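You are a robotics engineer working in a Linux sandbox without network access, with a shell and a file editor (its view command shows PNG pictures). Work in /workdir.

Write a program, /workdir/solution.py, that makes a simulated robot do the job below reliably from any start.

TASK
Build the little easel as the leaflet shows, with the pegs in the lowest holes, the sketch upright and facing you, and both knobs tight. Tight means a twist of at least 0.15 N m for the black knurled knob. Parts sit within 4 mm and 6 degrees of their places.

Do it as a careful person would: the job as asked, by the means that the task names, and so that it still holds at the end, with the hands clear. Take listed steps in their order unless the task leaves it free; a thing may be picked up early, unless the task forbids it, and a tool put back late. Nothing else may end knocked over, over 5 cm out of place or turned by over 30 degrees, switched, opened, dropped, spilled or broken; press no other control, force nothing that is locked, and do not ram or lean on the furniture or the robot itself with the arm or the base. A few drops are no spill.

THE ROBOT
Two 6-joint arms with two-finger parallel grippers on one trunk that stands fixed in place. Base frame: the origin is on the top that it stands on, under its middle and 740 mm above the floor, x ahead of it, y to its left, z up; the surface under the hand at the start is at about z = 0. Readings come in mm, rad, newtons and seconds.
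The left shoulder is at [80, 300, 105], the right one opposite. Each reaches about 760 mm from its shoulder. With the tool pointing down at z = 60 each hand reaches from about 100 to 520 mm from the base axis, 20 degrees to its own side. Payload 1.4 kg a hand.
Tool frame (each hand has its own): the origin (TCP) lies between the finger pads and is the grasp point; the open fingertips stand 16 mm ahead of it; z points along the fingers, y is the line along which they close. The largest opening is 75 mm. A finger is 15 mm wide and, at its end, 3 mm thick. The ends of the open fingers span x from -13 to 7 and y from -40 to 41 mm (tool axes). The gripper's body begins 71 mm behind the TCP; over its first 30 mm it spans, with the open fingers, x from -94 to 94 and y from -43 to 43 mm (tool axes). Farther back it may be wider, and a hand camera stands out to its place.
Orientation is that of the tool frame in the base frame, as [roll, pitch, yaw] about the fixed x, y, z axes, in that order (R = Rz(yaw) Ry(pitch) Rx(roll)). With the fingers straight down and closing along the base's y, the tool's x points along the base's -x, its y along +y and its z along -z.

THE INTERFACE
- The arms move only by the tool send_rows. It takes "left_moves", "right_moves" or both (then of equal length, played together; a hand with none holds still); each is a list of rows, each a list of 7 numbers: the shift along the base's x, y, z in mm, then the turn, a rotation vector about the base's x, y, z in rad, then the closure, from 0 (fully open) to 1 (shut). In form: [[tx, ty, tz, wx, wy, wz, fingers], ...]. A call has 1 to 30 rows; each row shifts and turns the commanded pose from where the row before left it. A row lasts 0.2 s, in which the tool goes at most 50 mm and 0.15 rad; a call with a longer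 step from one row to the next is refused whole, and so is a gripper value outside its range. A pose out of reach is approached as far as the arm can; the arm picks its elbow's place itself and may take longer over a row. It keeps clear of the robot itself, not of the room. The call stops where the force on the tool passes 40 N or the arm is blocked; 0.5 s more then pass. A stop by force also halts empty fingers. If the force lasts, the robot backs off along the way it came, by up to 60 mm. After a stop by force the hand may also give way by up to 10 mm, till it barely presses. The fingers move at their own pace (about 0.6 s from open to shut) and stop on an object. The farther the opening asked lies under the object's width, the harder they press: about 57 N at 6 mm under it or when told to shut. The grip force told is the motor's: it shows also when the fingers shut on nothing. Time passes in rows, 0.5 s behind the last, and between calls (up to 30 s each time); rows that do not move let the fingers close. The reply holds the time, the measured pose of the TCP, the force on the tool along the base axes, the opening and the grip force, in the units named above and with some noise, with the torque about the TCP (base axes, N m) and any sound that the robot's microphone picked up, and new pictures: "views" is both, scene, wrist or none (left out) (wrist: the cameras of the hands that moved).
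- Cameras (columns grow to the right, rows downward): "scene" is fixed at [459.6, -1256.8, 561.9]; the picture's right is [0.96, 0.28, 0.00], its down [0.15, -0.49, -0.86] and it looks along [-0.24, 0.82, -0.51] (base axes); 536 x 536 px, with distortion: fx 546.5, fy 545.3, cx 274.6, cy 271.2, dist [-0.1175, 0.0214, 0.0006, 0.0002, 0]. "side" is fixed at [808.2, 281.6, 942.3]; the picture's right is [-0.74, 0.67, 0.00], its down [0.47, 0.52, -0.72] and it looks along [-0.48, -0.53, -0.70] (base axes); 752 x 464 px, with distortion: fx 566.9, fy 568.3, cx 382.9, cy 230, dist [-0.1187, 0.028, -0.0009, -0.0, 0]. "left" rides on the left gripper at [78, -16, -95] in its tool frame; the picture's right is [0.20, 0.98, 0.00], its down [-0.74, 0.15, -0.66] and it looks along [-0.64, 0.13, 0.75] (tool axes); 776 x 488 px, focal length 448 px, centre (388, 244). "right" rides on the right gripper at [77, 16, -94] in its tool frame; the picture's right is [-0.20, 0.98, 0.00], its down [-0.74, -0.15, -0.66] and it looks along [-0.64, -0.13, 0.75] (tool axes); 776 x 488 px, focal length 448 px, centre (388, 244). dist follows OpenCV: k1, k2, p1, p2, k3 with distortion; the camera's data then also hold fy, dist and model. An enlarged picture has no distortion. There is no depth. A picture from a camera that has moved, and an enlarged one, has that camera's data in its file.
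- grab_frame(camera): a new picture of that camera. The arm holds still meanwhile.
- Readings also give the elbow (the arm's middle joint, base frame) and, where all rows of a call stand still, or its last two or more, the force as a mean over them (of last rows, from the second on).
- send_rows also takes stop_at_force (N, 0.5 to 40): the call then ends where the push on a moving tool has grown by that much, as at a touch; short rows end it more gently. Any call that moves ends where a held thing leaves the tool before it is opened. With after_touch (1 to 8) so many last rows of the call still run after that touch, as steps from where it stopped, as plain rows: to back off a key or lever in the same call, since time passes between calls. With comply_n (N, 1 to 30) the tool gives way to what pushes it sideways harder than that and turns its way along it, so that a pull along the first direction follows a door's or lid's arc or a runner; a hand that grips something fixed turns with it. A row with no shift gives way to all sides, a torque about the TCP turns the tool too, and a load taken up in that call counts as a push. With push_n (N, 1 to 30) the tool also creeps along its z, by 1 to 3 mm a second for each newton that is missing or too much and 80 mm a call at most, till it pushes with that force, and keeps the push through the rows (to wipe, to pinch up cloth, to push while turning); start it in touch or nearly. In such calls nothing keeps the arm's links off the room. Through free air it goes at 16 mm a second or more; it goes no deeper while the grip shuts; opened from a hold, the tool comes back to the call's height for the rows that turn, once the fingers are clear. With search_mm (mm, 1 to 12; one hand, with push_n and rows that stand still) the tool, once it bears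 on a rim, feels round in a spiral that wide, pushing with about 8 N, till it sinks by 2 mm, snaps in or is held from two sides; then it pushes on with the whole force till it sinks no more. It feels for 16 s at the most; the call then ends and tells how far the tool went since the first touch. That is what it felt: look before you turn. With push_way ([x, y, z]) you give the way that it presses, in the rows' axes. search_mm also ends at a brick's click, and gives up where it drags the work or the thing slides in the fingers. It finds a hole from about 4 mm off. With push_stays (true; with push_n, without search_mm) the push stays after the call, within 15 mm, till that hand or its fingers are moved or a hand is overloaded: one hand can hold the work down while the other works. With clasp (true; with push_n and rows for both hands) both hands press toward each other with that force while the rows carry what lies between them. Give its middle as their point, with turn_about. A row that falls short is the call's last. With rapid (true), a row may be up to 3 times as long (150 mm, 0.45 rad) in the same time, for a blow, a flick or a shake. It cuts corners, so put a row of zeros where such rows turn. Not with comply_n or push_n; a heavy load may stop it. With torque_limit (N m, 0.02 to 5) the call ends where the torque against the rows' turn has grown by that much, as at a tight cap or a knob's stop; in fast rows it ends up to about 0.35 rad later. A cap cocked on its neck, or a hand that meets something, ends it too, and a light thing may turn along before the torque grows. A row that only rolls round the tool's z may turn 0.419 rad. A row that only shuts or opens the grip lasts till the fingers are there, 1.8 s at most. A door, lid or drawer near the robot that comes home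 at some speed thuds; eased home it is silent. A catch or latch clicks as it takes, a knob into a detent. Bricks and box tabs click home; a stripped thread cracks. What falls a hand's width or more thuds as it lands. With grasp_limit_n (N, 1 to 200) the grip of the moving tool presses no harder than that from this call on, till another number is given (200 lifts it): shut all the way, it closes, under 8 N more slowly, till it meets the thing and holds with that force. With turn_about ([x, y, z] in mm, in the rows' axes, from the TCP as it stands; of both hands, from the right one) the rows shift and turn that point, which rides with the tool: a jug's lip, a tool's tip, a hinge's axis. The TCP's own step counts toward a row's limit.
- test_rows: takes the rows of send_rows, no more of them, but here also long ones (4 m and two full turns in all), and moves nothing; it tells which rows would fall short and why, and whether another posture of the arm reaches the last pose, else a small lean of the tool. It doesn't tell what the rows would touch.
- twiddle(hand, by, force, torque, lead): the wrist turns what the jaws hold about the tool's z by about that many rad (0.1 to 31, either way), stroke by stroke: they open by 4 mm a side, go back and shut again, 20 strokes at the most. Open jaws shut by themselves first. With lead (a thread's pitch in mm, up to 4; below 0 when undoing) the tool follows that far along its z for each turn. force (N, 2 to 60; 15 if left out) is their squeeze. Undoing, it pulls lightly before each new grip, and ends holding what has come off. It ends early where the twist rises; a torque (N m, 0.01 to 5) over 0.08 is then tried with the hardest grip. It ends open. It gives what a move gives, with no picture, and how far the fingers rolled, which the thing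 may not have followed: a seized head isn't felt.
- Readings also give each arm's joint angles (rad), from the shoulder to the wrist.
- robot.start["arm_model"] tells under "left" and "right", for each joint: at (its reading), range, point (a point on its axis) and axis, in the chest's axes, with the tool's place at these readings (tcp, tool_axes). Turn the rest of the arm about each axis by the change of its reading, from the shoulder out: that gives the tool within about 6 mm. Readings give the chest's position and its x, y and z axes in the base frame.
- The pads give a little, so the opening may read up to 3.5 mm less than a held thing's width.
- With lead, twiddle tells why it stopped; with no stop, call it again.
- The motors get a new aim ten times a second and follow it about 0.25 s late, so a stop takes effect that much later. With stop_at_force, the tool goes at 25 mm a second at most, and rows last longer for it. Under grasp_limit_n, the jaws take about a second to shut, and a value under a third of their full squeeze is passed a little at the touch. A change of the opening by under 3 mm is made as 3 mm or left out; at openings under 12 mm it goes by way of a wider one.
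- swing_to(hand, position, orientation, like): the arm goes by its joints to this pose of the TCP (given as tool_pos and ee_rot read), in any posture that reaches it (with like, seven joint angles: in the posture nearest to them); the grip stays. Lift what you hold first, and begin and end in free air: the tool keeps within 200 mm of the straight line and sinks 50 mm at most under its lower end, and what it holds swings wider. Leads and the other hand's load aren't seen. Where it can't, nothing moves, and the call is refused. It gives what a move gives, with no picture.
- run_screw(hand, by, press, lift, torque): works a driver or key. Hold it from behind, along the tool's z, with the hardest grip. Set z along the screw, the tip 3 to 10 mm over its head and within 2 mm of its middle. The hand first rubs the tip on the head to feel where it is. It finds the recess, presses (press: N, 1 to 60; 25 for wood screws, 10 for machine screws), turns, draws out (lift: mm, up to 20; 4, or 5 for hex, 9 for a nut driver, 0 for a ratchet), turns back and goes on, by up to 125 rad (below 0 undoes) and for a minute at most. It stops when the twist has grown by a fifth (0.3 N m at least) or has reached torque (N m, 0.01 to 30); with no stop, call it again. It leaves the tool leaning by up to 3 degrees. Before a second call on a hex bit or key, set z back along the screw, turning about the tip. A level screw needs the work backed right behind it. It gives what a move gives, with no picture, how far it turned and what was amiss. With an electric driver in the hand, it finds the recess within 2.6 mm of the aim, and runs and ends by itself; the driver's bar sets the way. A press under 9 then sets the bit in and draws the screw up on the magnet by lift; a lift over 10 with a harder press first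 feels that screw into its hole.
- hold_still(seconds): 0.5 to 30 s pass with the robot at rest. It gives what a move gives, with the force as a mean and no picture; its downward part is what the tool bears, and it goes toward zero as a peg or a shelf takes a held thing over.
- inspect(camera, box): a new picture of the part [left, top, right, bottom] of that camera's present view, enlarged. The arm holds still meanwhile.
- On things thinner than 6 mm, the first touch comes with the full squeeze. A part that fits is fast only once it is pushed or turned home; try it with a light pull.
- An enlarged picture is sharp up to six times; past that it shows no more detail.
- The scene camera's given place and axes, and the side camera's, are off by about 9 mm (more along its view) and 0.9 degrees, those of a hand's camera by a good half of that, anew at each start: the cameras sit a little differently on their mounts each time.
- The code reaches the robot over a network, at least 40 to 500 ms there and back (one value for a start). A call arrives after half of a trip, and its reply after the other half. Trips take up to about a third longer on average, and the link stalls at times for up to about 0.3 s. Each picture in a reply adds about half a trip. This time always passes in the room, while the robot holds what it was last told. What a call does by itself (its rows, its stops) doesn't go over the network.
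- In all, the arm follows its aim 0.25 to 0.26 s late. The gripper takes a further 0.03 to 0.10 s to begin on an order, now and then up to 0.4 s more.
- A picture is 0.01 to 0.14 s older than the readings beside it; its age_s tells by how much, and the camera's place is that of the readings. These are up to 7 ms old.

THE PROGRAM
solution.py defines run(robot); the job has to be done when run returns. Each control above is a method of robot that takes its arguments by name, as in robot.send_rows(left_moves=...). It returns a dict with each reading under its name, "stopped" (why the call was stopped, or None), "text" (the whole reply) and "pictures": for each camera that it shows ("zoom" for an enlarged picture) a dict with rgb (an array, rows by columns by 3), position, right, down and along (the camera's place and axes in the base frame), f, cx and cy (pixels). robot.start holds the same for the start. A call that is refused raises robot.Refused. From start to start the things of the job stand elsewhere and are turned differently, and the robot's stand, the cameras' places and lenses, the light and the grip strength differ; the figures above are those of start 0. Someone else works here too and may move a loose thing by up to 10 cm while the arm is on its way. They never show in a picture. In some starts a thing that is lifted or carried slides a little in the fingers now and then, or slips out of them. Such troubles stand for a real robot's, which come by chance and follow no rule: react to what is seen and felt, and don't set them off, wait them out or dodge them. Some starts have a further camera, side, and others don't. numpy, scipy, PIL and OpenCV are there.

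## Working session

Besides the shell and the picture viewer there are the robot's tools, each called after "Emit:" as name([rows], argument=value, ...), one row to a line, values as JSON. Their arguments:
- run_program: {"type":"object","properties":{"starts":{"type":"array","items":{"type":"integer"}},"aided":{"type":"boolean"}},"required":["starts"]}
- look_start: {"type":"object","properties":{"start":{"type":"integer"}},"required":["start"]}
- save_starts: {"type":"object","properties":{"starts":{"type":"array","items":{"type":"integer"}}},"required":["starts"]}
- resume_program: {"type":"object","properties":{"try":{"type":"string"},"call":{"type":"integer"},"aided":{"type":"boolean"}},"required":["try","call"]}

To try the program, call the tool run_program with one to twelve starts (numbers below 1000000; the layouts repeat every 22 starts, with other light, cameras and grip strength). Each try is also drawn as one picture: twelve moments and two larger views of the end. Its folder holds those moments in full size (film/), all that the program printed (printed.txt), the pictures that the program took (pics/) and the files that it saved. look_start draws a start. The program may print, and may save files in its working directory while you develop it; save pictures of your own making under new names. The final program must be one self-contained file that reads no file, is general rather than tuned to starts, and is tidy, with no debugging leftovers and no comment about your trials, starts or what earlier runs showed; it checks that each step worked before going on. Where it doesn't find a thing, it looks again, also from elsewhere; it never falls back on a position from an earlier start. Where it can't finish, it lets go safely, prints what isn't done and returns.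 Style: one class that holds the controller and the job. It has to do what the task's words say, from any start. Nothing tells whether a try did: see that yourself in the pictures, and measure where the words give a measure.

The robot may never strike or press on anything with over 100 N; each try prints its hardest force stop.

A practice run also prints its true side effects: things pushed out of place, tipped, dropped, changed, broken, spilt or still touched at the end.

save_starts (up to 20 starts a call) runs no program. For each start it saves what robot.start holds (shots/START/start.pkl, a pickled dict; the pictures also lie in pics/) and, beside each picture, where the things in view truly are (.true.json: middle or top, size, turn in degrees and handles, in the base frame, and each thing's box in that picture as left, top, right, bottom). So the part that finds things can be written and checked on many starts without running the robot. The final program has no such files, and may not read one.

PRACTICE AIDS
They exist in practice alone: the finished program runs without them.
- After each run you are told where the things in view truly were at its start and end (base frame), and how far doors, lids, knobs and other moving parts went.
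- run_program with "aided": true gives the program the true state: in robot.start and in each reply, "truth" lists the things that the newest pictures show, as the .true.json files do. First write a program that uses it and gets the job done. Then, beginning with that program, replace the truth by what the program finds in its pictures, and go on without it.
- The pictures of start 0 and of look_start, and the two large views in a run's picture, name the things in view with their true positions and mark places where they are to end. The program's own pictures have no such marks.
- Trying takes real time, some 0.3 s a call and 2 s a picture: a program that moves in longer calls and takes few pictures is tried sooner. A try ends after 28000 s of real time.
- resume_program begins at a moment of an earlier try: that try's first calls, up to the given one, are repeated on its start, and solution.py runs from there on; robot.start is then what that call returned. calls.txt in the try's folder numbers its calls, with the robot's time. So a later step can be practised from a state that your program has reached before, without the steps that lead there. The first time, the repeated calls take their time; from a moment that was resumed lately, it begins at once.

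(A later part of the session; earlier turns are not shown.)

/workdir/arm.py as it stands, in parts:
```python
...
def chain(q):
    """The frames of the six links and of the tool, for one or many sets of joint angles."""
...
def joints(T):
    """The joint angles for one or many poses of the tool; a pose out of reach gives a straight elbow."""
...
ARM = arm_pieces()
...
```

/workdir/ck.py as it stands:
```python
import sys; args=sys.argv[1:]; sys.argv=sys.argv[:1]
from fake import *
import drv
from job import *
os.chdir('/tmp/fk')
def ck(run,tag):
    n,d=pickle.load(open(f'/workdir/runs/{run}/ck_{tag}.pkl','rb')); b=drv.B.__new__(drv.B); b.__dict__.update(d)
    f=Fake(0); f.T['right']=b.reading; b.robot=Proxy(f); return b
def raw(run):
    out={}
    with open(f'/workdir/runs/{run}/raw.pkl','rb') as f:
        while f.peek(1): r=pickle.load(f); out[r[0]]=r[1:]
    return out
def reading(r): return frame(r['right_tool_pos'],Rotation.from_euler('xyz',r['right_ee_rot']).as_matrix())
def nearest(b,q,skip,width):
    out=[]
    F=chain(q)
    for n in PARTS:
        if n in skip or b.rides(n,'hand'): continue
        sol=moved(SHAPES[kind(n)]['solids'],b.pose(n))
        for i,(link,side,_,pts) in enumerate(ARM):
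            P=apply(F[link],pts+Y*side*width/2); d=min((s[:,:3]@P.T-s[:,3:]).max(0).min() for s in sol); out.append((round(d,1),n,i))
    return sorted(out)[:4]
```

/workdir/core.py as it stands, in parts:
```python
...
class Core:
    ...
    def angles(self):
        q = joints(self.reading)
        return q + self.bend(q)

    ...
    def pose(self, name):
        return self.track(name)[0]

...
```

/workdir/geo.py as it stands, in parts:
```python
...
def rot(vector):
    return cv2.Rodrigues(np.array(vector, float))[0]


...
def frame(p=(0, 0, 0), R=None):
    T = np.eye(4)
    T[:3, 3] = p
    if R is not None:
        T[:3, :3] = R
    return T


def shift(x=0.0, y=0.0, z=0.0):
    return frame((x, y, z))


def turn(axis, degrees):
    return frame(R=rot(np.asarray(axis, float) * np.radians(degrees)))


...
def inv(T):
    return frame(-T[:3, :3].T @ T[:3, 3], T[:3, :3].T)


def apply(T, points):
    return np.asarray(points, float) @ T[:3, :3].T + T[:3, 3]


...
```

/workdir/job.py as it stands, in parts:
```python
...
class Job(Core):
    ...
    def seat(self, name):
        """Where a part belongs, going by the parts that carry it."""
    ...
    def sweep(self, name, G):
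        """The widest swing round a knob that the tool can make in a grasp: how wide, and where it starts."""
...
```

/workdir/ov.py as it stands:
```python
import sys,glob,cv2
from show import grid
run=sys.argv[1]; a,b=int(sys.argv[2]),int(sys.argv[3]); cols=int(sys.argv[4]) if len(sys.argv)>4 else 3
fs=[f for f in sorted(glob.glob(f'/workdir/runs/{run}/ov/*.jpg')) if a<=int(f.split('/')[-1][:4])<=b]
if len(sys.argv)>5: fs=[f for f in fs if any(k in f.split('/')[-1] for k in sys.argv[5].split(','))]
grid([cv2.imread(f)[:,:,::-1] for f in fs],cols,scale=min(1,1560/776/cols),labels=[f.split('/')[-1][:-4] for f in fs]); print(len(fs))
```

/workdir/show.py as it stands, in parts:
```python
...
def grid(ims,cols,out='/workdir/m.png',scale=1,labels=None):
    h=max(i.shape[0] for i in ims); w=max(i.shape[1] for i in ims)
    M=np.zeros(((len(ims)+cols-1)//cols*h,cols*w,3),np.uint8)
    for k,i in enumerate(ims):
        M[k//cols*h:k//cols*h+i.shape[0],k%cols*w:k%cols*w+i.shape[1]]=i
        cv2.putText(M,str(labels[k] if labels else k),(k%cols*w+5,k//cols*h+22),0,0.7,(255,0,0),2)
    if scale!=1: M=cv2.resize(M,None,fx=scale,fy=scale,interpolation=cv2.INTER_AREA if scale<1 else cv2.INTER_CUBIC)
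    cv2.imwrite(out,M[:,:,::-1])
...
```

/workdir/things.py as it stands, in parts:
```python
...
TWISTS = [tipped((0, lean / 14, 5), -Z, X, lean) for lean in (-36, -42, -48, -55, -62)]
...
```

```bash
cd /workdir && f=runs/031_start73/log.txt; grep -n "force\|blocked" $f | cut -c1-420; n=$(grep -n "^#512 " $f | cut -d: -f1); sed -n "$n,+420p" $f | grep -v "see [a-z]* \(plinth\|upright\|brace\|peg\|trough\|ledge\|sketch\|holder\|knob\|rail\|leaf\)\|inspect\|grab_frame\|orient\|TEXT" | cut -c1-150 | head -120
```

```text
4573:#1096 t1909 r 9r [45.  43.8  1.2] [ -0.5  -0.  -14.3] c1.00  -> [ 204.1 -278.3   23. ] F [0.5 1.  1.6] T [-0.03  0.06 -0.07] w 0.0 g 0.0 stopped in row 6 (right hand): the force on the tool passed its limit at 50 N (the readings are from after the stop); the commanded pose is now the measured one
4574:   TEXT stops so far: 1, the hardest at 50 N | stopped in row 6 (right hand): the force on the tool passed its limit at 50 N (the readings are from after the stop); the commanded pose is now the measured one
4599:#1106 t1922 r 9r [45.2 42.3  0.9] [  0.3   0.1 -15.1] c1.00  -> [ 204.3 -281.    23.1] F [-1.5 -0.9  7.1] T [ 0.03 -0.14  0.  ] w 0.0 g 0.0 stopped in row 9 (right hand): the force on the tool passed its limit at 47 N (the readings are from after the stop); the commanded pose is now the measured one
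4600:   TEXT the right forearm leant on something, up to 8 N | stops so far: 2, the hardest at 50 N | stopped in row 9 (right hand): the force on the tool passed its limit at 47 N (the readings are from after the stop); the commanded pose is now the measured one
#512 t810 r 4r [ 10.5   8.  -33.8] [ 0.4 -1.8  0.5] c0.17  -> [ 297.2 -509.1   44.3] F [-0.5 -0.7  2.2] T [-0.05  0.08  0.03] w 62.4 g 0.0 
   see right clamp: share 0.96 n 119 odds 1.1 d [-0.   0.1 -0.1] [-0.2  0.1  0. ]
#514 t812 r 5r [ 10.4  10.9 -19.1] [ 0.6  0.5 -0.4] c0.17  -> [ 308.3 -499.9   25.4] F [-0.6 -0.1  1.5] T [-0.05  0.09  0.01] w 62.4 g 0.1 
#515 t814 r 2r [-0.8  1.  -0.9] [0.2 0.  0. ] c0.17  -> [ 307.9 -498.3   23.7] F [ 1.6 -2.8  2.3] T [-0.08  0.05  0.02] w 62.4 g 0.0 
#516 t815 r 1r [0. 0. 0.] [0. 0. 0.] c1.00 {'grasp_limit_n': 200} -> [ 308.2 -498.1   23.7] F [-0.1 -1.7  1.8] T [0.   0.04 0.05] w 47.4 g 53.7 
#517 t817 r 6r [-0.1  0.2 40.2] [-0. -0.  0.] c1.00  -> [ 308.  -498.1   60.8] F [ 0.3  0.2 -2.2] T [-0.1  0.   0. ] w 48.4 g 0.1 
ways [ 0.42 20.42  0.42 20.42]
#518 t818 r 22r [ 76.7 271.  221.7] [  1.3   6.4 -43.8] c1.00  -> [ 309.6 -498.2   63.9] F [-1.4  1.1 -0.8] T [ 0.   -0.01  0.01] w 0.0 g 36.1 stopped
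SAY setback: the arm did not get there: stopped in row 1 (right hand): the held thing left the tool; the commanded pose is now the measured one ['secu
RECOVER
#519 t819 r 1r [0. 0. 0.] [0. 0. 0.] c1.00  -> [ 309.6 -498.2   63.9] F [-0.6  1.9 -0.7] T [-0.02  0.01 -0.04] w 0.0 g 36.7 
#520 t820 r 1r [0. 0. 0.] [0. 0. 0.] c0.89 {'grasp_limit_n': 200} -> [ 309.5 -498.4   63.9] F [-0.5 -0.6  0.1] T [-0.02  0.    0.06] w 8.0 g 0.0 
#521 t827 r 30r [-17.6  26.6 119.6] [  67.2   44.7 -132.5] c0.89  -> [ 292.6 -470.9  182.4] F [ 0.4  0.6 -3.4] T [-0.07 -0.11  0.02] w 8.0 g 0.1 
#522 t829 r 9r [  1.3 -20.   18.5] [ 15.2   5.3 -27.7] c0.89  -> [ 294.4 -491.1  201.9] F [ 0.3 -1.9 -1.3] T [-0.04 -0.11  0.03] w 8.0 g 0.0 
   see right clamp: share 0.00 n 0 odds 0.0 d [-0.  0.  0.] [0. 0. 0.]
   glance clamp [ 312. -496.] -48.17728381681083 0.73 0.79
   glance clamp [ 284. -520.] -48.17728381681083 0.56 0.69
   glance clamp [ 352. -460.] -48.17728381681083 0.49 0.74
   body clamp 1.0 46
   ways [0.79 0.97] 0.79
   body clamp 0.84 38
   ways [0.62 0.64] 0.69
   body clamp 0.74 42
   ways [0.79 0.98] 0.74
#524 t834 r 12r [-45.2  52.5  -7.5] [-29.4  -3.5  50.3] c0.89  -> [ 249.9 -439.9  195.8] F [ 0.7 -3.3  1.8] T [-0.01 -0.08 -0.04] w 8.0 g 0.2 
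   see right clamp: share 0.00 n 0 odds 0.0 d [ 0. -0. -0.] [0. 0. 0.]
   glance clamp [ 312. -492.] -48.177233023296985 0.72 0.78
   glance clamp [ 340. -468.] -48.177233023296985 0.56 0.82
   glance clamp [ 284. -516.] -48.177233023296985 0.49 0.73
   body clamp 1.0 67
   ways [0.88 1.  ] 0.78
   body clamp 0.79 62
   ways [0.88 1.  ] 0.82
   body clamp 0.78 60
   ways [0.67 0.65] 0.73
#526 t840 r 13r [ 53.9 -51.1  20.6] [ 28.9   6.8 -54.6] c0.89  -> [ 299.2 -489.3  213.1] F [-3.   3.8 -4. ] T [0.04 0.11 0.04] w 8.0 g 0.1 
   see right clamp: share 0.00 n 0 odds 0.0 d [ 0. -0.  0.] [0. 0. 0.]
   glance clamp [ 308. -496.] -48.179200272924014 0.79 0.85
   glance clamp [ 348. -464.] -48.179200272924014 0.56 0.72
   glance clamp [ 280. -524.] -48.179200272924014 0.51 0.76
   body clamp 1.0 48
   ways [0.78 1.  ] 0.85
   body clamp 0.79 43
   ways [0.78 1.  ] 0.72
   body clamp 0.78 40
   ways [0.56 0.58] 0.76
#528 t845 r 12r [ 52.7 296.1 162.9] [ 11.8 -22.8  49.3] c0.89  -> [ 357.3 -196.1  374.1] F [ 1.4 -1.4 -1.2] T [-0.1  -0.03 -0.06] w 8.0 g 0.0 
   see right clamp: share 0.33 n 24 odds 1.0 d [ 1.4 -0.9 -3.9] [-0.5  0.4 -0.4]
#530 t849 r 8r [-88.5  81.   36.4] [-22.  -19.7  12.8] c0.89  -> [ 266.4 -111.   415.7] F [ 1.9 -0.8 -1.6] T [ 0.02 -0.09  0.03] w 8.0 g 0.0 
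   see right clamp: share 0.00 n 0 odds 0.0 d [-0. -0.  0.] [0. 0. 0.]
   glance clamp [548.  48.] -0.17773844781996373 0.1 1.0
   glance clamp [548. -56.] -12.177738447819964 0.09 0.82
   glance clamp [548.  12.] -0.17773844781996373 0.07 1.0
#532 t853 r 12r [  64.  -256.1   -4.8] [ -0.5   0.7 -56.1] c0.89  -> [ 331.7 -370.3  410.9] F [-0.5  2.1 -4.6] T [-0.1  -0.05 -0.07] w 8.0 g 0.0 
   see right clamp: share 0.92 n 26 odds 1.3 d [ 1.1  0.1 -1.4] [0.1 3.2 0.4]
#534 t857 r 8r [ -61.8  122.7 -107.7] [19.6  4.8 25.2] c0.89  -> [ 267.8 -247.2  299.1] F [-1.  -1.8  2.3] T [-0.02  0.16 -0.08] w 8.0 g 0.1 
#538 t861 r 6r [49.5 32.3 39.6] [-16.5  -1.6  11.9] c0.89  -> [ 315.9 -212.   339.8] F [-2.3 -0.6 -4.4] T [0.06 0.04 0.08] w 8.0 g 0.1 
   see right clamp: share 0.40 n 70 odds 1.9 d [-7.  -4.1 -2.6] [-0.9 -0.4 -0.3]
   see scene clamp: share 0.45 n 97 odds 1.0 d [ 0.6  0.9 -3. ] [-0.7 -0.7  1. ]
   see side clamp: share 0.27 n 131 odds 3.3 d [ -9.4  -0.3 -15.4] [ 0.5 -1.6  0.5]
#542 t872 r 30r [-19.5 -83.6 -63.9] [-86.6 -50.6 113.6] c0.89  -> [ 299.4 -295.6  278. ] F [-0.7  1.7 -1.5] T [ 0.06 -0.08 -0.01] w 8.0 g 0.0 
#543 t875 r 13r [ 35.3 -19.3  13.9] [-31.6 -15.   44.4] c0.89  -> [ 334.4 -316.5  292.3] F [-0.9  0.9 -0.4] T [ 0.08 -0.06  0.  ] w 8.0 g 0.0 
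   see right clamp: share 0.58 n 78 odds 1.8 d [-2.   7.4  2.3] [-2.1 -1.7  1.7]
   see scene clamp: share 0.19 n 101 odds 0.6 d [ 0.2 -0.1  0.4] [ 0.2  0.1 -0.1]
   see side clamp: share 0.07 n 162 odds 0.8 d [ 1.2 -0.1  1.4] [-0.5  0.4  0.5]
#547 t885 r 30r [-47.2  92.2  13.1] [  88.1   42.4 -116.7] c0.89  -> [ 285.7 -225.7  303.6] F [ 0.4 -2.   2.6] T [-0.08  0.07  0.01] w 8.0 g 0.0 
#548 t888 r 13r [27.3 10.8 33.4] [ 35.2  18.6 -40.5] c0.89  -> [ 312.7 -212.8  335.9] F [-0.3 -1.2 -0.8] T [-0.03  0.05  0.03] w 8.0 g 0.0 
   wider ledge 1 4.0
   see right clamp: share 0.38 n 71 odds 1.5 d [-6.  -0.9  0.9] [ 0.9 -0.9 -0.8]
   see scene clamp: share 0.44 n 102 odds 2.4 d [ 6.4 -3.2 -4.5] [ 1.  -0.5 -0.4]
   see side clamp: share 0.37 n 160 odds 3.8 d [-16.3  -3.6  -5.6] [ 2.  -2.1 -1.4]
#552 t895 r 10r [ 40.  -81.5 -32.1] [ 40.8  14.4 -14.8] c0.89  -> [ 352.8 -296.3  304. ] F [-0.1  1.5  2.5] T [-0.07  0.09 -0.02] w 8.0 g 0.1 
   see right clamp: share 0.36 n 69 odds 1.7 d [-6.3  7.9  1.5] [-0.2 -0.2 -0.4]
   see scene clamp: share 0.43 n 103 odds 1.8 d [ 7.  -3.1 -4.5] [ 1.  -0.7 -0.2]
   see side clamp: share 0.36 n 163 odds 3.0 d [-16.8  -3.9  -4.9] [ 1.5 -2.2 -1.8]
#556 t902 r 10r [ 0.6 69.4 -2.5] [-40.1  -7.7  23.5] c0.89  -> [ 355.2 -225.4  304.5] F [-2.7  1.4 -4.2] T [0.08 0.   0.01] w 8.0 g 0.1 
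   see right clamp: share 0.52 n 77 odds 1.2 d [-1.7 -7.5  0.3] [ 0.6 -0.  -1.6]
   see scene clamp: share 0.42 n 103 odds 1.5 d [ 6.6 -3.2 -4.4] [ 1.  -0.4 -0.4]
   see side clamp: share 0.36 n 162 odds 2.6 d [-17.3  -3.5  -4.4] [ 1.6 -2.2 -1.7]
#560 t907 r 5r [-47.    7.9  16.6] [ -7.2 -13.4   9.1] c0.89  -> [ 306.5 -218.   319.2] F [ 1.5 -2.2  2.9] T [ 0.11  0.08 -0.03] w 8.0 g 0.1 
   see right clamp: share 0.38 n 78 odds 1.6 d [ -5.4 -11.4  -2.2] [ 1.5 -0.3 -0.7]
   see scene clamp: share 0.36 n 85 odds 2.1 d [-6.9 -0.2  7.4] [ 1.5 -2.9  0.1]
   see side clamp: share 0.37 n 164 odds 2.3 d [-18.   -3.2  -3.4] [ 1.7 -1.8 -1.6]
SAY setback: the clamp is not where it was ['secure', 'secure', 'mend', 'confirm', 'lose']
RECOVER
#564 t912 r 1r [0. 0. 0.] [0. 0. 0.] c0.89  -> [ 306.4 -218.   319.2] F [ 0.9 -0.3  1.6] T [ 0.08  0.13 -0.01] w 8.0 g 0.1 
#565 t913 r 1r [0. 0. 0.] [0. 0. 0.] c0.79 {'grasp_limit_n': 200} -> [ 306.3 -218.   319.3] F [ 1.4 -1.5  3.2] T [0.1  0.11 0.02] w 16.0 g 0.0 
#566 t916 r 9r [-35.3 -55.6 -43.3] [ 31.2   7.6 -25.6] c0.79  -> [ 272.1 -276.1  274.2] F [ 1.6 -0.3  2.8] T [-0.17 -0.02  0.01] w 16.0 g 0.0 
   see right clamp: share 0.60 n 40 odds 1.9 d [-1.4 15.   1.5] [-0.9  1.3  1.4]
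#568 t921 r 6r [-22.6  45.9  -5.7] [-14.6  -4.9  12.6] c0.79  -> [ 248.3 -226.5  271.3] F [-1.3 -1.5 -2.3] T [0.1  0.05 0.02] w 16.0 g 0.1 
   see right clamp: share 0.20 n 65 odds 1.0 d [0.1 0.6 0.8] [ 1.9 -0.1 -0.2]
#570 t925 r 4r [ 11.3 -22.6 -54. ] [ 5.6 -3.8 -4.7] c0.79  -> [ 260.2 -252.3  214.6] F [-0.1  0.2  2.6] T [ 0.01  0.11 -0.03] w 16.0 g 0.0 
   see right clamp: share 0.10 n 41 odds 0.2 d [-0.1 -0.3 -0. ] [-0.3  0.2  0. ]
#572 t929 r 8r [ 92.7  58.3 158.5] [12.5 14.6 13.5] c0.79  -> [ 353.4 -191.7  375.5] F [-1.4  0.5 -3.2] T [ 0.01 -0.07  0.05] w 16.0 g 0.0 
   see right clamp: share 0.24 n 38 odds 0.8 d [-0.  -0.8 -0.9] [-1.7 -0.1  0.2]
#574 t934 r 8r [-83.6  76.1  34.9] [-22.5 -18.8  11.3] c0.79  -> [ 270.7 -116.3  411.5] F [ 0.4 -0.9 -4.1] T [ 0.04 -0.06  0.06] w 16.0 g 0.0 
   wider clamp 1 14.7
   see right clamp: share 0.79 n 14 odds 2.0 d [-12.7  -3.1  -6.4] [-0.3  1.4 -1. ]
   glance clamp [552.  44.] -0.18008047327425822 0.16 0.96
   glance clamp [552.  96.] -0.18008047327425822 0.1 0.6
   glance clamp [548. -68.] -6.180080473274258 0.1 0.89
#576 t939 r 12r [  59.7 -250.7   -0.5] [ -0.4   0.  -54.8] c0.79  -> [ 331.1 -369.1  409.7] F [-0.2  2.7 -3.3] T [-0.09 -0.04 -0.06] w 16.0 g 0.0 
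   see right clamp: share 0.40 n 5 odds 0.1 d [-0.2 -0.5  0.5] [-0. -0.  0.]
   glance clamp [ 316. -492.] -48.181047128426755 0.53 0.57
   glance clamp [ 356. -460.] -54.181047128426755 0.5 0.87
   glance clamp [ 428. -964.] 83.81895287157325 0.5 0.9
   body clamp 0.73 26
   ways [0.62 0.79] 0.57
```

```bash
cd /workdir && f=runs/031_start48/log.txt; n=$(grep -n "hardest press" $f | head -1 | cut -d: -f1); sed -n "$((n-22)),+30p" $f | grep -v "see " | cut -c1-330; grep -n "leant\|blocked" runs/031_*/log.txt | cut -c1-170 | head -20; echo ....; n=$(grep -n "^#828 " $f | cut -d: -f1); sed -n "$n,+52p" $f | grep -v "TEXT\|share 0.00" | cut -c1-200; echo; f=runs/031_start61/log.txt;  n=$(grep -n "^#414 " $f | cut -d: -f1); sed -n "$n,+30p" $f | grep -v "see " | cut -c1-150
```

```text
hover upright 1 [0.54 1.56 0.39]
#127 t231 r 2r [-1.  -0.7 -0.3] [-0.3 -0.1  0.1] c1.00  -> [ 300.6 -127.   111.2] F [-1.   4.7 -0.3] T [ 0.01 -0.08 -0.02] w 17.5 g 52.8 
#128 t232 r 2r [ 0.5 -0.6  0.9] [-0.2 -0.2 -0.1] c1.00  -> [ 300.7 -127.3  111.4] F [-0.2 -0.9 -2.1] T [ 0.06 -0.05 -0.01] w 17.5 g 53.4 
#129 grab_frame {'camera': 'right'}
hover upright 1 [ 0.41  0.42 -0.18]
#130 t236 r 16r [ -3.    4.3 -14. ] [-5.4 -2.3  0. ] c1.00  -> [ 297.2 -123.    96.2] F [ 3.2 -4.9 -1.7] T [ 0.04 -0.05  0.01] w 17.5 g 52.7 
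#131 grab_frame {'camera': 'right'}
led in upright 1 [-0.03 -0.17 14.49  0.04  0.88  0.15]
#132 t240 r 13r [ -1.7   0.7 -17.9] [-0.1  0.5  0.1] c1.00  -> [ 296.3 -122.4   81.5] F [ 1.6 -5.2  1.6] T [0.01 0.   0.03] w 17.5 g 53.0 
   TEXT the right forearm leant on something, up to 6 N
#133 grab_frame {'camera': 'right'}
pushed upright 1 [ 0.11 -0.22  0.2  -0.02 -0.02  0.18]
#134 t242 r 1r [0.1 0.3 2.1] [-0.1 -0.6  0.2] c1.00  -> [ 296.1 -122.3   81.6] F [ 2.3 -1.   2.4] T [0.04 0.02 0.01] w 17.5 g 52.9 
#135 t242 r 1r [0. 0. 0.] [0. 0. 0.] c0.63 {'grasp_limit_n': 200} -> [ 296.3 -122.8   81.9] F [ 1.   0.2 -1. ] T [ 0.06  0.01 -0.03] w 28.6 g 0.0 
#136 t244 r 4r [-32.8  13.4  18.5] [-0.   0.3  0.2] c0.63  -> [ 278.2 -104.6  105.7] F [ 9.3 -3.8  7.9] T [ 0.26 -0.06 -0.05] w 28.6 g 0.1 stopped in row 4 (right hand): the arm was blocked (forearm on something outside); the commanded pose is now the measured one
   TEXT the right forearm leant on something, up to 42 N | hardest press of base, trunk or arm so far: 42 N | stops so far: 1 | stopped in row 4 (right hand): the arm was blocked (forearm on something outside); the commanded pose is now the measured one
#137 grab_frame {'camera': 'right'}
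#138 inspect {'camera': 'scene', 'box': [239, 195, 352, 308]}
#139 inspect {'camera': 'side', 'box': [333, 142, 480, 232]}
runs/031_start48/log.txt:710:   TEXT the right forearm leant on something, up to 6 N
runs/031_start48/log.txt:717:#136 t244 r 4r [-32.8  13.4  18.5] [-0.   0.3  0.2] c0.63  -> [ 278.2 -104.6  105.7] F [ 9.3 -3.8  7.9] T [ 0.26 -0.06 -0.05] w 28.6 g 0.1 st
runs/031_start48/log.txt:718:   TEXT the right forearm leant on something, up to 42 N | hardest press of base, trunk or arm so far: 42 N | stops so far: 1 | stopped in ro
runs/031_start48/log.txt:733:   TEXT the right forearm leant on something, up to 16 N | hardest press of base, trunk or arm so far: 42 N | stops so far: 1
runs/031_start73/log.txt:1452:   TEXT the right forearm leant on something, up to 5 N
runs/031_start73/log.txt:4600:   TEXT the right forearm leant on something, up to 8 N | stops so far: 2, the hardest at 50 N | stopped in row 9 (right hand): the force on
runs/031_start73/log.txt:4626:   TEXT the right forearm leant on something, up to 7 N | stops so far: 2, the hardest at 50 N
....
#828 t1419 r 3r [-3.8 -1.3 -6.1] [-1.2  0.9  1.1] c0.44  -> [469.1 -74.7 253. ] F [-8.3 -2.5 -7.7] T [ 0.09  0.   -0.04] w 41.6 g 0.1 
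#829 grab_frame {'camera': 'right'}
   see right clamp: share 1.00 n 34 odds 1.5 d [-3.5 -1.2 -1.5] [0.3 0.7 0.7]
   see right rail: share 0.99 n 103 odds 2.0 d [-0.6  0.7 -1.2] [ 0.5 -0.6  0.6]
   see right knob 2: share 0.95 n 42 odds 1.2 d [-0.1 -0.7  0.3] [ 0.5 -0.1  0. ]
#830 t1421 r 2r [-1.4  5.  -0. ] [ 0.4 -0.6  0.5] c0.44  -> [466.2 -70.4 249.7] F [6.2 3.2 7.2] T [-0.04  0.11 -0.02] w 41.6 g 0.4 
#831 t1422 r 2r [1.4 1.  2.7] [ 0.3 -0.5  0.1] c0.44  -> [469.3 -68.8 254.6] F [4.5 1.5 2.9] T [0.09 0.01 0.  ] w 41.6 g 0.2 
#832 t1426 r 10r [-4.7  4.3  1.7] [  1.3   1.5 -38.1] c1.00 {'torque_limit': 0.22} -> [465.5 -65.1 256.1] F [-2.6 -0.7 -2.2] T [ 0.03 -0.03 -0.09] w 28.3 g 53.5 stopped in row 9 (right hand): the torq
stroke knob 2 232.0 194.0 stopped in row 9 (right hand): the torque grew by the amount asked; the commanded pose is now the measured one 0.26
#833 grab_frame {'camera': 'right'}
   see right clamp: share 1.00 n 29 odds 0.5 d [ 1.  -0.9  0.4] [-0.3 -0.3  0. ]
   see right rail: share 0.93 n 84 odds 3.0 d [-2.7  0.3 -0.5] [-0.3 -2.  -1.2]
   see right knob 2: share 1.00 n 34 odds 1.2 d [ 0.5 -0.3  0.1] [ 0.6  0.7 -0.1]
#834 t1429 r 5r [-19.7 -15.1  24.6] [ 0.  -0.   0.1] c0.44  -> [446.5 -79.4 279. ] F [-2.5 -0.3 -4.5] T [ 0.01 -0.04 -0.09] w 42.3 g 0.1 
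#835 t1433 r 8r [ 25.5 -12.6 -30.1] [-3.2  5.9 29.8] c0.41  -> [481.5 -83.8 259.9] F [-9.8 -2.8 -4.1] T [ 0.37 -0.82  0.01] w 42.6 g 1.9 
#836 grab_frame {'camera': 'right'}
   see right clamp: share 0.90 n 30 odds 2.3 d [-3.1  2.8  4. ] [ 0.4  0.8 -0.1]
   wider rail 1 9.0
   see right rail: share 0.99 n 139 odds 2.8 d [-3.7  8.5 -1.6] [-3.2 -1.3  0.5]
   see right knob 2: share 1.00 n 33 odds 0.5 d [ 0.1  0.1 -0.1] [-0.3 -0.2  0.1]
#837 t1436 r 5r [ -9.9  11.8 -48.1] [-4.8  8.3  0.2] c0.41  -> [468.8 -71.4 233.6] F [-11.2 -15.8  24.2] T [0.34 0.65 0.26] w 45.1 g 0.2 
#838 grab_frame {'camera': 'right'}
   see right upright 2: share 0.14 n 7 odds 0.2 d [ 0.2  0.2 -0. ] [-0.  0. -0.]

#414 t776 r 1r [0. 0. 0.] [0. 0. 0.] c1.00 {'grasp_limit_n': 200} -> [225.  103.7  22.9] F [-1.  -7.7  2.5] T [0.17 0.21 0.07] w 50.5 g 56.0 
#415 t778 r 6r [-0.  -0.2 40.1] [ 0. -0. -0.] c1.00  -> [225.  103.1  57.3] F [-0.3  0.4 -4.9] T [ 0.06  0.02 -0.03] w 50.5 g 56.0 
ways [ 0.43 20.44  0.48   inf]
#416 t780 r 24r [  81.5 -361.7  225.9] [ 6.   5.  -8.7] c1.00  -> [273.1  82.5 115.3] F [ 0.6  0.4 -3.4] T [ 0.1  -0.1  -0.07] w 0.0 g 37.7 stopped in
   TEXT stopped in row 5 (right hand): the held thing left the tool; the commanded pose is now the measured one
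SAY setback: the arm did not get there: stopped in row 5 (right hand): the held thing left the tool; the commanded pose is now the measured one ['secu
RECOVER
#417 t781 r 1r [0. 0. 0.] [0. 0. 0.] c1.00  -> [272.9  82.5 114.9] F [ 0.2 -0.3 -0.6] T [-0.03  0.01  0.01] w 0.0 g 37.3 
#418 t782 r 1r [0. 0. 0.] [0. 0. 0.] c0.89 {'grasp_limit_n': 200} -> [272.9  82.6 115.1] F [-1.3 -3.8 -2.7] T [ 0.02 -0.03  0.02] w 7.9 g 0.2 
#419 t787 r 18r [ 75.7 -24.6  60.2] [ 53.7  59.2 -45.7] c0.89  -> [348.7  57.  171.4] F [-0.5  0.5 -2.1] T [-0.1  -0.02 -0.01] w 7.9 g 0.0 
#420 grab_frame {'camera': 'right'}
   orient ['holder', 'knob 1', 'knob 2', 'sketch'] 0.98 110 1.4
   glance ledge [328. 100.] -90.50765441047632 0.75 0.98
   glance ledge [284. 104.] -90.50765441047632 0.57 0.98
   glance ledge [372.  96.] 83.49234558952368 0.55 0.97
```

```bash
cd /workdir && f=runs/031_start73/log.txt; n=$(grep -n "^STEP face" $f | cut -d: -f1); sed -n "$n,+130p" $f | grep -v "see \|grab\|inspect\|easel s\|TEXT stops" | cut -c1-175 | head -60; python3 ov.py 031_start48 831 838 3 right
```

```text
STEP face
shove (6, -110, 0) 60 109.39225317371995
#1069 t1869 r 1r [0. 0. 0.] [0. 0. 0.] c1.00 {'grasp_limit_n': 200} -> [ 312.4 -236.6  267.1] F [-2.9  2.6 -4.2] T [-0.09 -0.01 -0.06] w 0.0 g 36.6 
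#1070 t1876 r 29r [ 143.1  100.8 -229.8] [-97.  -24.4  -3.3] c1.00  -> [ 454.9 -131.7   37.5] F [-4.4 -4.5  0.2] T [0.09 0.08 0.03] w 0.0 g 36.8 
#1072 t1878 r 5r [  7.6 -20.8 -20.7] [-1.6 -0.4 -0.2] c1.00  -> [ 461.  -153.7   17.8] F [-0.9  0.6  2.2] T [ 0.05  0.08 -0.03] w 0.0 g 36.8 
#1073 t1879 r 2r [ 1.4  0.2 -0.8] [ 0.2 -0.1  0.6] c1.00  -> [ 462.6 -154.    16. ] F [0.9 2.3 0.7] T [ 0.05  0.07 -0.04] w 0.0 g 36.9 
#1074 t1881 r 9r [  1.7 -61.5   1.8] [ -1.5   1.  -15.3] c1.00  -> [ 473.4 -207.2   16.7] F [-4.6 -0.8  0.3] T [ 0.03 -0.04  0.05] w 0.0 g 36.4 
   easel right 0.9 116 0.9
shoved [ 26.4  -0.3   0.1   0.    0.  -12.4] [0.57 6.23 0.15]
#1078 t1885 r 7r [ -6.2 -45.5   0.6] [ -0.4   0.5 -12.9] c1.00  -> [ 471.9 -252.    16.6] F [-4.3 -0.3  1.9] T [-0.04 -0.1   0.12] w 0.0 g 36.5 
   easel right 0.96 115 0.4
shoved [ 23.9  -0.4  -0.    0.    0.  -12.2] [ 0.56  8.33 -0.46]
#1082 t1889 r 6r [-13.8 -38.9   0.8] [ -0.3   0.3 -12.5] c1.00  -> [ 456.9 -296.6   18. ] F [0.5 1.3 1.9] T [0.04 0.06 0.09] w 0.0 g 36.7 
   easel right 0.96 116 0.6
shoved [ 26.3  -1.4  -0.    0.    0.  -13.2] [0.57 7.36 0.41]
#1086 t1892 r 7r [-24.7 -37.2   1. ] [ -0.3   0.4 -13.5] c1.00  -> [ 436.1 -335.4   17.9] F [6.  2.8 0.3] T [-0.01 -0.04  0.12] w 0.0 g 36.9 
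   easel right 0.97 116 0.3
shoved [ 23.6  -1.   -0.    0.    0.  -12.2] [ 0.65  8.97 -0.87]
#1090 t1895 r 4r [10.5 22.8 24.2] [-0.1  0.1 -0.1] c1.00  -> [ 434.4 -316.2   46.8] F [-7.4 -3.2  0.2] T [-0.07 -0.05  0.11] w 0.0 g 36.7 
shove (6, 110, 0) 45 72.17153701638313
#1091 t1902 r 30r [-195.9  -22.6  118.4] [ 32.8 -41.3  16.1] c1.00  -> [ 231.3 -338.7  163.3] F [-0.4 -1.7  1.9] T [-0.01  0.09 -0.04] w 0.0 g 37.5 
#1092 t1904 r 7r [ -44.2   39.8 -117.7] [10.2  5.3  3.2] c1.00  -> [ 189.5 -300.6   44.8] F [-0.5  1.5  1.9] T [-0.06  0.14 -0.03] w 0.0 g 36.2 
#1094 t1906 r 4r [ 16.3  14.  -19.2] [ 0.4 -0.1  0.4] c1.00  -> [ 206.5 -282.    27.5] F [ 1.2 -0.7  2.5] T [0.04 0.03 0.03] w 0.0 g 36.3 
#1095 t1908 r 2r [ 0.1 -4.  -1.4] [-0.5 -0.  -0.8] c1.00  -> [ 207.1 -286.4   25.7] F [0.  2.4 2.1] T [ 0.08  0.09 -0.03] w 0.0 g 36.4 
#1096 t1909 r 9r [45.  43.8  1.2] [ -0.5  -0.  -14.3] c1.00  -> [ 204.1 -278.3   23. ] F [0.5 1.  1.6] T [-0.03  0.06 -0.07] w 0.0 g 0.0 stopped in row 6 (right hand): the for
   easel right 0.98 207 4.5
shoved [-0.4 -0.1 -0.1  0.  -0.  -0.2] [ 3.72 -7.2  -1.4 ]
#1100 t1912 r 4r [-19.  -11.4  27.5] [ 0.1 -0.3 -0.1] c1.00  -> [ 189.7 -287.9   49.8] F [ 0.7  2.7 -3.9] T [-0.05 -0.02 -0.06] w 0.0 g 0.0 
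shove (6, 110, 0) 45 71.79641209232653
#1101 t1914 r 4r [ 0.1  0.  44.9] [ 0. -0.  0.] c1.00  -> [ 189.6 -288.4   95.9] F [-0.7  0.8 -3.6] T [-0.04 -0.06 -0.07] w 0.0 g 0.1 
#1102 t1916 r 9r [ 10.8  -8.1 -45.7] [-12.7  -4.9  34.9] c1.00  -> [ 196.  -296.6   49.6] F [-0.6  2.7  2.6] T [ 0.03  0.08 -0.02] w 0.0 g 0.2 
#1104 t1918 r 4r [ 12.6   8.3 -24. ] [-0.8 -0.1  0.1] c1.00  -> [ 209.6 -287.4   26.3] F [ 0.2 -1.8  2.3] T [0.07 0.07 0.07] w 0.0 g 0.1 
#1105 t1919 r 2r [-0.  -1.3 -0.4] [ 0.1 -0.1 -0.7] c1.00  -> [ 209.9 -287.8   25.9] F [-0.3 -3.7  0.4] T [0.01 0.01 0.06] w 0.0 g 0.1 
#1106 t1922 r 9r [45.2 42.3  0.9] [  0.3   0.1 -15.1] c1.00  -> [ 204.3 -281.    23.1] F [-1.5 -0.9  7.1] T [ 0.03 -0.14  0.  ] w 0.0 g 0.0 stopped in row 9 (right hand): the 
   TEXT the right forearm leant on something, up to 8 N | stops so far: 2, the hardest at 50 N | stopped in row 9 (right hand): the force on the tool passed its limit at 47 N 
   easel right 0.52 241 3.6
shoved [-0.1  0.3 -0.  -0.   0.1  0.1] [ 5.7  -8.82 -2.04]
#1110 t1925 r 4r [-14.1  -4.9  29.7] [-0.  0.  0.] c1.00  -> [ 192.7 -283.7   50.9] F [-0.3  0.5 -2.7] T [ 0.   -0.08  0.  ] w 0.0 g 0.0 
shove (6, 110, 0) 45 71.86134765472406
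#1111 t1926 r 4r [-6.4 -0.5 34.5] [-0.   0.1  0. ] c1.00  -> [ 186.9 -284.7   85.7] F [ 0.9 -1.  -2.5] T [-0.03 -0.04  0.07] w 0.0 g 0.1 
#1112 t1928 r 5r [ 13.2 -12.  -35.4] [15.5 -6.  -3. ] c1.00  -> [ 195.  -297.3   50.8] F [1.7 2.4 2.8] T [-0.06  0.07 -0.06] w 0.0 g 0.1 
#1114 t1930 r 5r [ 13.6  10.7 -24.6] [ 0.4 -0.5  0.7] c1.00  -> [ 210.6 -285.1   26.9] F [ 0.2 -3.1  2.4] T [0.   0.05 0.06] w 0.0 g 0.0 
#1115 t1931 r 2r [-1.1 -1.6 -0.6] [-0.4  0.1 -0.6] c1.00  -> [ 210.6 -287.5   26.4] F [1.4 2.1 2.2] T [0.   0.03 0.03] w 0.0 g 0.0 
#1116 t1934 r 9r [44.3 44.1  0.8] [ -0.5   0.3 -14.6] c1.00  -> [ 240.3 -245.    23.2] F [-6.3 -3.9  2. ] T [ 0.01 -0.03  0.11] w 0.0 g 0.0 
   TEXT the right forearm leant on something, up to 7 N | stops so far: 2, the hardest at 50 N
   easel right 0.94 252 1.0
shoved [-25.1   2.7  -0.   -0.   -0.  -12.7] [ 3.01 -3.47 -3.55]
#1120 t1937 r 7r [39.5 27.5  0.7] [  0.    0.5 -12.8] c1.00  -> [ 237.7 -241.    23. ] F [-21.3  -5.7  24.1] T [ 0.32 -1.35  0.36] w 0.0 g 0.1 
   easel right 0.47 180 2.1
shoved [-0.3  0.2 -0.  -0.  -0.  -0.1] [ 4.6  -7.89 -2.74]
#1124 t1941 r 9r [ 0.3 -0.5 -0.2] [-0.1  0.1 -0.2] c1.00  -> [ 237.8 -241.    22.7] F [-18.7  -5.3  27.2] T [ 0.22 -1.    0.32] w 0.0 g 0.0 
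   easel right 0.57 171 3.0
3
```

View /workdir/m.png

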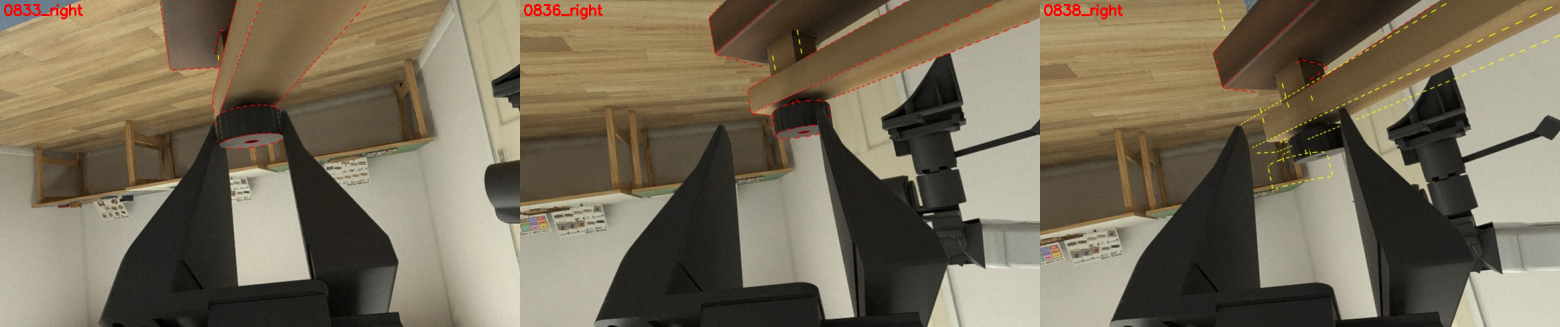

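```bash
cd /workdir && export OMP_NUM_THREADS=1 && cat > t_a.py <<'EOF'
from ck import *
R=raw('031_start48'); b=ck('031_start48','trough'); H=b.pose('holder')
def show(b,R,n,skip=()):
    r=R[n][2]; b.reading=reading(r); q=b.angles(); F=chain(q)
    low={i:round(apply(inv(b.pose('holder'))@F[l],p)[:,0].min()) for i,(l,s,_,p) in enumerate(ARM) if l<4}
    print(n,np.degrees(joints(b.reading)).round(1),'elbow',r['right_elbow'],'holder-x min',low,nearest(b,q,skip,20)[:2])
for n in (130,132,134,136,140): 
    if R[n][0]=='send_rows': show(b,R,n,['upright 1'])
b=ck('031_start48','knob1')
for n in (831,832,834,835,837,841): show(b,R,n)
for n in (835,837):
    T=reading(R[n-1 if n==835 else 835][2])
    for row in R[n][1]['right_moves']: T=frame(T[:3,3]+row[:3],rot(row[3:6])@T[:3,:3]); print('   ',T[:3,3],np.degrees(joints(T)).round(1))
print(b.seat('knob 2')[:3,3], np.degrees(b.local['zero']))
for G in TWISTS:
    try: span,start=b.sweep('knob 2',G); g=b.seat('knob 2')@turn(Z,start)@G; print(span,start,g[:3,3],np.degrees(joints(g)),np.degrees(joints(shift(z=15)@g@shift(z=-45))))
    except Setback: pass
R=raw('031_start73'); b=ck('031_start73','tight1')
for n in (1095,1096,1106,1116,1120): show(b,R,n)
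print([n for n in R if 'leant' in str(R[n])])
EOF
python3 t_a.py; sed -n 1446,1453p runs/031_start73/log.txt | cut -c1-170; python3 ov.py 031_start73 1117 1123 3 right,scene,side; ls runs/031_start73/pics | sed -n '1p;$p'; ls runs/031_start73/ov | tail -12 | tr '\n' ' '
```

```text
130 [ 71.    8.3 132.7  43.2  60.4 -82.3] elbow [79.0, -245.0, 366.2] holder-x min {4: -117, 5: -250, 6: -328} [(np.float64(9.5), 'sketch', 4), (np.float64(10.8), 'plinth', 10)]
132 [ 71.4  11.4 134.1  39.6  61.4 -81.2] elbow [83.0, -232.0, 363.9] holder-x min {4: -118, 5: -238, 6: -327} [(np.float64(3.4), 'plinth', 2), (np.float64(7.4), 'plinth', 10)]
134 [ 71.5  11.3 134.2  39.5  61.4 -81.4] elbow [83.0, -232.0, 363.9] holder-x min {4: -118, 5: -238, 6: -327} [(np.float64(3.7), 'plinth', 2), (np.float64(7.6), 'plinth', 10)]
136 [ 76.3  10.6 127.7  50.8  60.7 -68.4] elbow [76.2, -233.1, 365.2] holder-x min {4: -121, 5: -247, 6: -330} [(np.float64(9.7), 'sketch', 4), (np.float64(22.2), 'plinth', 10)]
140 [ 13.   38.7  68.1  37.7 -15.5 -27.3] elbow [241.0, -258.1, 311.1] holder-x min {4: 15, 5: -153, 6: -324} [(np.float64(34.4), 'upright 2', 7), (np.float64(35.5), 'upright 2', 8)]
831 [ 22.1  29.2  43.3  73.1 -29.8 -36.6] elbow [198.1, -243.9, 334.9] holder-x min {4: -15, 5: -192, 6: -322} [(np.float64(-3.7), 'knob 2', 7), (np.float64(-3.2), 'knob 2', 8)]
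832 [28.6 18.1 61.5 56.2 -5.5 -5.3] elbow [149.0, -251.2, 356.0] holder-x min {4: -32, 5: -219, 6: -321} [(np.float64(-4.1), 'knob 2', 8), (np.float64(-2.5), 'knob 2', 7)]
834 [28.  14.5 60.7 60.3 -6.1 -5.8] elbow [136.0, -259.1, 360.8] holder-x min {4: -57, 5: -241, 6: -322} [(np.float64(7.0), 'knob 2', 8), (np.float64(9.7), 'knob 2', 7)]
835 [ 20.   38.8  24.2  85.  -29.7 -37.6] elbow [233.9, -237.1, 311.1] holder-x min {4: -10, 5: -174, 6: -320} [(np.float64(-5.7), 'knob 2', 7), (np.float64(4.2), 'upright 2', 7)]
837 [ 21.3  38.   31.5  83.5 -31.2 -36.5] elbow [230.0, -233.0, 313.1] holder-x min {4: 9, 5: -166, 6: -320} [(np.float64(-6.8), 'rail', 8), (np.float64(-5.5), 'knob 2', 7)]
841 [ 17.2  39.6  29.9  85.1 -37.  -25.6] elbow [240.0, -244.2, 308.0] holder-x min {4: 1, 5: -168, 6: -322} [(np.float64(-6.9), 'rail', 7), (np.float64(-5.3), 'knob 2', 7)]
    [448.08 -78.98 292.71] [27.9 17.5 52.9 65.3 -6.5 -6.4]
    [450.24 -81.25 294.59] [ 26.8  20.3  47.7  69.4  -9.5 -10.6]
    [452.51 -84.86 296.46] [ 25.2  24.3  40.   75.2 -13.8 -16.8]
    [453.8  -89.43 297.4 ] [ 23.4  29.   31.2  81.9 -18.9 -23.9]
    [453.86 -93.73 282.92] [ 21.7  33.2  26.4  87.4 -23.4 -30.4]
    [465.04 -92.43 262.29] [ 20.5  36.3  26.4  87.4 -26.8 -35.1]
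    [472.04 -91.96 248.89] [ 19.7  38.3  26.4  87.4 -29.  -38.3]
    [472.04 -91.96 248.89] [ 19.7  38.3  26.4  87.4 -29.  -38.3]
    [479.02 -80.85 247.88] [ 20.6  39.5  25.3  85.4 -29.  -37.3]
    [476.55 -77.9  235.85] [ 21.2  40.4  26.1  85.9 -28.4 -36.9]
    [474.07 -74.95 223.83] [ 21.8  41.5  26.5  86.5 -27.8 -36.5]
    [471.6 -72.  211.8] [ 22.4  42.8  26.7  87.3 -27.3 -36.1]
    [471.6 -72.  211.8] [ 22.4  42.8  26.7  87.3 -27.3 -36.1]
[463.8  -69.26 236.13] [-0.73  0.06 -0.18  1.57 -0.87 -0.89]
44 216 [459.16 -75.52 256.79] [ 25.64  30.89  37.06  78.78 -15.68 -21.44] [ 23.79  36.68  13.76  96.74 -16.69 -23.05]
76 232 [460.7  -77.32 256.09] [ 21.67  28.95  42.33  76.59 -29.51 -37.46] [ 18.32  37.78  13.76  98.01 -31.25 -40.77]
44 244 [462.28 -78.47 255.23] [ 18.15  31.57  40.11  80.37 -41.53 -50.89] [ 13.79  40.08  13.76 101.79 -43.45 -56.21]
48 248 [462.84 -79.16 254.05] [ 15.47  28.54  48.61  74.87 -50.26 -55.02] [ 10.44  41.72  13.76 102.24 -52.4  -62.32]
48 252 [463.5  -79.61 252.68] [ 13.02  28.02  53.22  72.29 -59.12 -59.62] [  7.5   41.14  19.99 101.34 -61.19 -69.92]
1095 [ -9.5 -48.2 157.2  50.5 -26.2 -66.6] elbow [-114.9, -271.0, 280.9] holder-x min {4: -149, 5: -351, 6: -409} [(np.float64(35.7), 'ledge', 2), (np.float64(40.1), 'leaflet', 0)]
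1096 [  5.1 -46.4 156.4  47.5 -13.9 -47.6] elbow [-110.1, -316.3, 287.9] holder-x min {4: -142, 5: -345, 6: -403} [(np.float64(28.1), 'ledge', 2), (np.float64(32.3), 'ledge', 10)]
1106 [ 22.8 -30.4 149.8  52.1   0.6 -55.9] elbow [-44.0, -343.9, 333.1] holder-x min {4: -105, 5: -288, 6: -343} [(np.float64(20.6), 'clamp', 4), (np.float64(28.5), 'rail', 4)]
1116 [ 19.3 -26.9 148.3  39.7  -7.2 -41. ] elbow [-33.0, -333.0, 341.2] holder-x min {4: -94, 5: -275, 6: -330} [(np.float64(3.5), 'ledge', 10), (np.float64(8.0), 'clamp', 4)]
1120 [ 24.1 -13.5 139.3  46.1   0.1 -24.4] elbow [22.1, -316.9, 362.0] holder-x min {4: -49, 5: -221, 6: -271} [(np.float64(-9.9), 'clamp', 4), (np.float64(-8.8), 'ledge', 10)]
[315, 1106, 1116]
#313 t510 r 5r [-38.    3.6  25.2] [-0.1  0.4 -0.1] c0.57  -> [ 287.8 -206.4  112.5] F [ 1.  -1.4 -3.3] T [0.06 0.   0.08] w 32.2 g 0.1 
#314 grab_frame {'camera': 'right'}
   see right plinth: share 0.87 n 31 odds 1.1 d [-5.6  0.2 -0.1] [-0.   0.1  3.1]
   see right upright 1: share 0.97 n 141 odds 0.5 d [ 0.5 -0.5  0.1] [-0.   0.2 -0. ]
   see right upright 2: share 1.00 n 13 odds 0.9 d [ 0.1 -0.2  0. ] [ 0.   0.2 -0.1]
#315 t516 r 24r [  1.4 213.   -1.1] [-17.7   1.7  94. ] c0.57  -> [291.1   4.4 113.5] F [-4.3 -4.7 -1.6] T [-0.02 -0.09 -0.05] w 32.2 g 0.0 
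   TEXT the right forearm leant on something, up to 5 N
#316 grab_frame {'camera': 'right'}
000_left.json
995_right.png
1055_right.jpg 1057_right.jpg 1060_right.jpg 1062_right.jpg 1067_right.jpg 1071_right.jpg 1093_right.jpg 1103_right.jpg 1113_right.jpg 1131_right.jpg 1153_right.jpg 1155_right.jpg Traceback (most recent call last):
  File "/workdir/ov.py", line 6, in <module>
    grid([cv2.imread(f)[:,:,::-1] for f in fs],cols,scale=min(1,1560/776/cols),labels=[f.split('/')[-1][:-4] for f in fs]); print(len(fs))
    ~~~~^^^^^^^^^^^^^^^^^^^^^^^^^^^^^^^^^^^^^^^^^^^^^^^^^^^^^^^^^^^^^^^^^^^^^^^^^^^^^^^^^^^^^^^^^^^^^^^^^^^^^^^^^^^^^^^^^^
  File "/workdir/show.py", line 4, in grid
    h=max(i.shape[0] for i in ims); w=max(i.shape[1] for i in ims)
ValueError: max() iterable argument is empty
```

```bash
cd /workdir && export OMP_NUM_THREADS=1 && ls runs/031_start73/pics | grep "^1\(09\|10\|11\|12\|13\).*png" | tr '\n' ' '; cat > t_b.py <<'EOF'
from show import *
import glob
fs=[f for n in (1097,1098,1099,1121,1122,1123) for f in glob.glob(f'runs/031_start73/pics/{n}_*.png')]
grid([cv2.resize(cv2.imread(f)[:,:,::-1],(520,400)) for f in fs],3,labels=[f.split('/')[-1] for f in fs])
EOF
python3 t_b.py; f=runs/031_start73/log.txt; n=$(grep -n "^#1124 " $f | cut -d: -f1); sed -n "$n,+130p" $f | grep -v "see \|grab\|inspect\|easel s\|TEXT stops" | cut -c1-175 | head -24
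```

```text
1093_right.png 1096_right.png 1098_right.png 1101_right.png 1103_right.png 1106_right.png 1108_right.png 110_right.png 1111_right.png 1113_right.png 1116_right.png 1119_right.png 111_zoom.png 1121_right.png 1124_right.png 1126_right.png 112_zoom.png 1131_right.png 1135_right.png 113_zoom.png #1124 t1941 r 9r [ 0.3 -0.5 -0.2] [-0.1  0.1 -0.2] c1.00  -> [ 237.8 -241.    22.7] F [-18.7  -5.3  27.2] T [ 0.22 -1.    0.32] w 0.0 g 0.0 
   easel right 0.57 171 3.0
shoved [-0.2  0.1 -0.  -0.  -0.  -0.1] [ 4.64 -7.98 -3.12]
#1128 t1944 r 4r [-14.8  -2.9  29.8] [-0.   0.1  0. ] c1.00  -> [ 278.3 -217.7   54.5] F [ 0.7 -1.1 -2.4] T [ 0.06  0.02 -0.03] w 0.0 g 0.0 
shove (157, 0, 0) 60 55.85245824253809
#1129 t1946 r 5r [-20.7  -6.3  50.9] [-0.   0.1  0. ] c1.00  -> [ 261.2 -222.4  106.1] F [ 0.5 -1.  -3.9] T [ 0.06 -0.03  0.07] w 0.0 g 0.1 
#1130 t1950 r 17r [ 85.8  70.1 -75.5] [-35.3  -8.4 -15.1] c1.00  -> [ 342.8 -153.8   30. ] F [-4.  -3.7  1.1] T [ 0.04  0.1  -0.01] w 0.0 g 0.0 
   wider plinth 2 14.1
#1132 t1954 r 7r [ 51.2 -10.9 -15.9] [-0.2 -0.6 -6.7] c1.00  -> [ 394.1 -163.8   15.8] F [-5.1 -4.4  1.4] T [0.05 0.04 0.01] w 0.0 g 0.0 
#1133 t1954 r 2r [ 0.1 -1.4 -1.7] [ 0.1  0.2 -0. ] c1.00  -> [ 394.8 -164.4   15.4] F [-1.6 -1.9  2.2] T [ 0.07  0.05 -0.01] w 0.0 g 0.1 
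#1134 t1957 r 11r [ 28.8 -64.9   0.6] [ -1.7   1.  -15.4] c1.00  -> [ 431.3 -218.5    9.6] F [-3.9  1.8  0.3] T [0.05 0.   0.11] w 0.0 g 0.0 
   easel right 0.92 119 1.4
shoved [  4.3  34.5   0.    0.    0.  -12.9] [-9.33  0.65 -5.01]
#1138 t1961 r 9r [ 12.8 -51.3   0.8] [ -0.6   0.5 -13.3] c1.00  -> [ 448.2 -269.4    9.9] F [-3.6  3.1  1.4] T [ 0.06 -0.04  0.05] w 0.0 g 0.1 
   easel right 0.97 114 1.4
shoved [  4.5  34.7  -0.    0.    0.  -12.5] [-11.15   0.53  -5.41]
#1142 t1965 r 9r [  1.5 -49.7   0.8] [ -0.4   0.3 -12.7] c1.00  -> [ 452.5 -322.8   10.8] F [-0.9  3.3  1.5] T [ 0.02 -0.06  0.07] w 0.0 g 0.0 
   easel right 0.96 112 1.2
shoved [  4.5  34.9  -0.    0.    0.  -12.8] [-11.82   0.45  -4.63]
#1146 t1969 r 9r [ -9.4 -49.1   0.8] [ -0.3   0.4 -13. ] c1.00  -> [ 444.6 -375.4   10.9] F [-0.8  1.4  1.5] T [-0.02 -0.06  0.06] w 0.0 g 0.1 
   easel right 0.98 114 1.2
shoved [  4.3  34.4  -0.    0.    0.  -12.9] [-11.7    0.51  -5.43]
#1150 t1972 r 4r [ 9.  29.  20.9] [-0.1  0.2 -0.2] c1.00  -> [ 438.9 -352.3   38.8] F [-10.   -2.9   0.6] T [ 0.02 -0.01 -0.02] w 0.0 g 0.1 
== 
```

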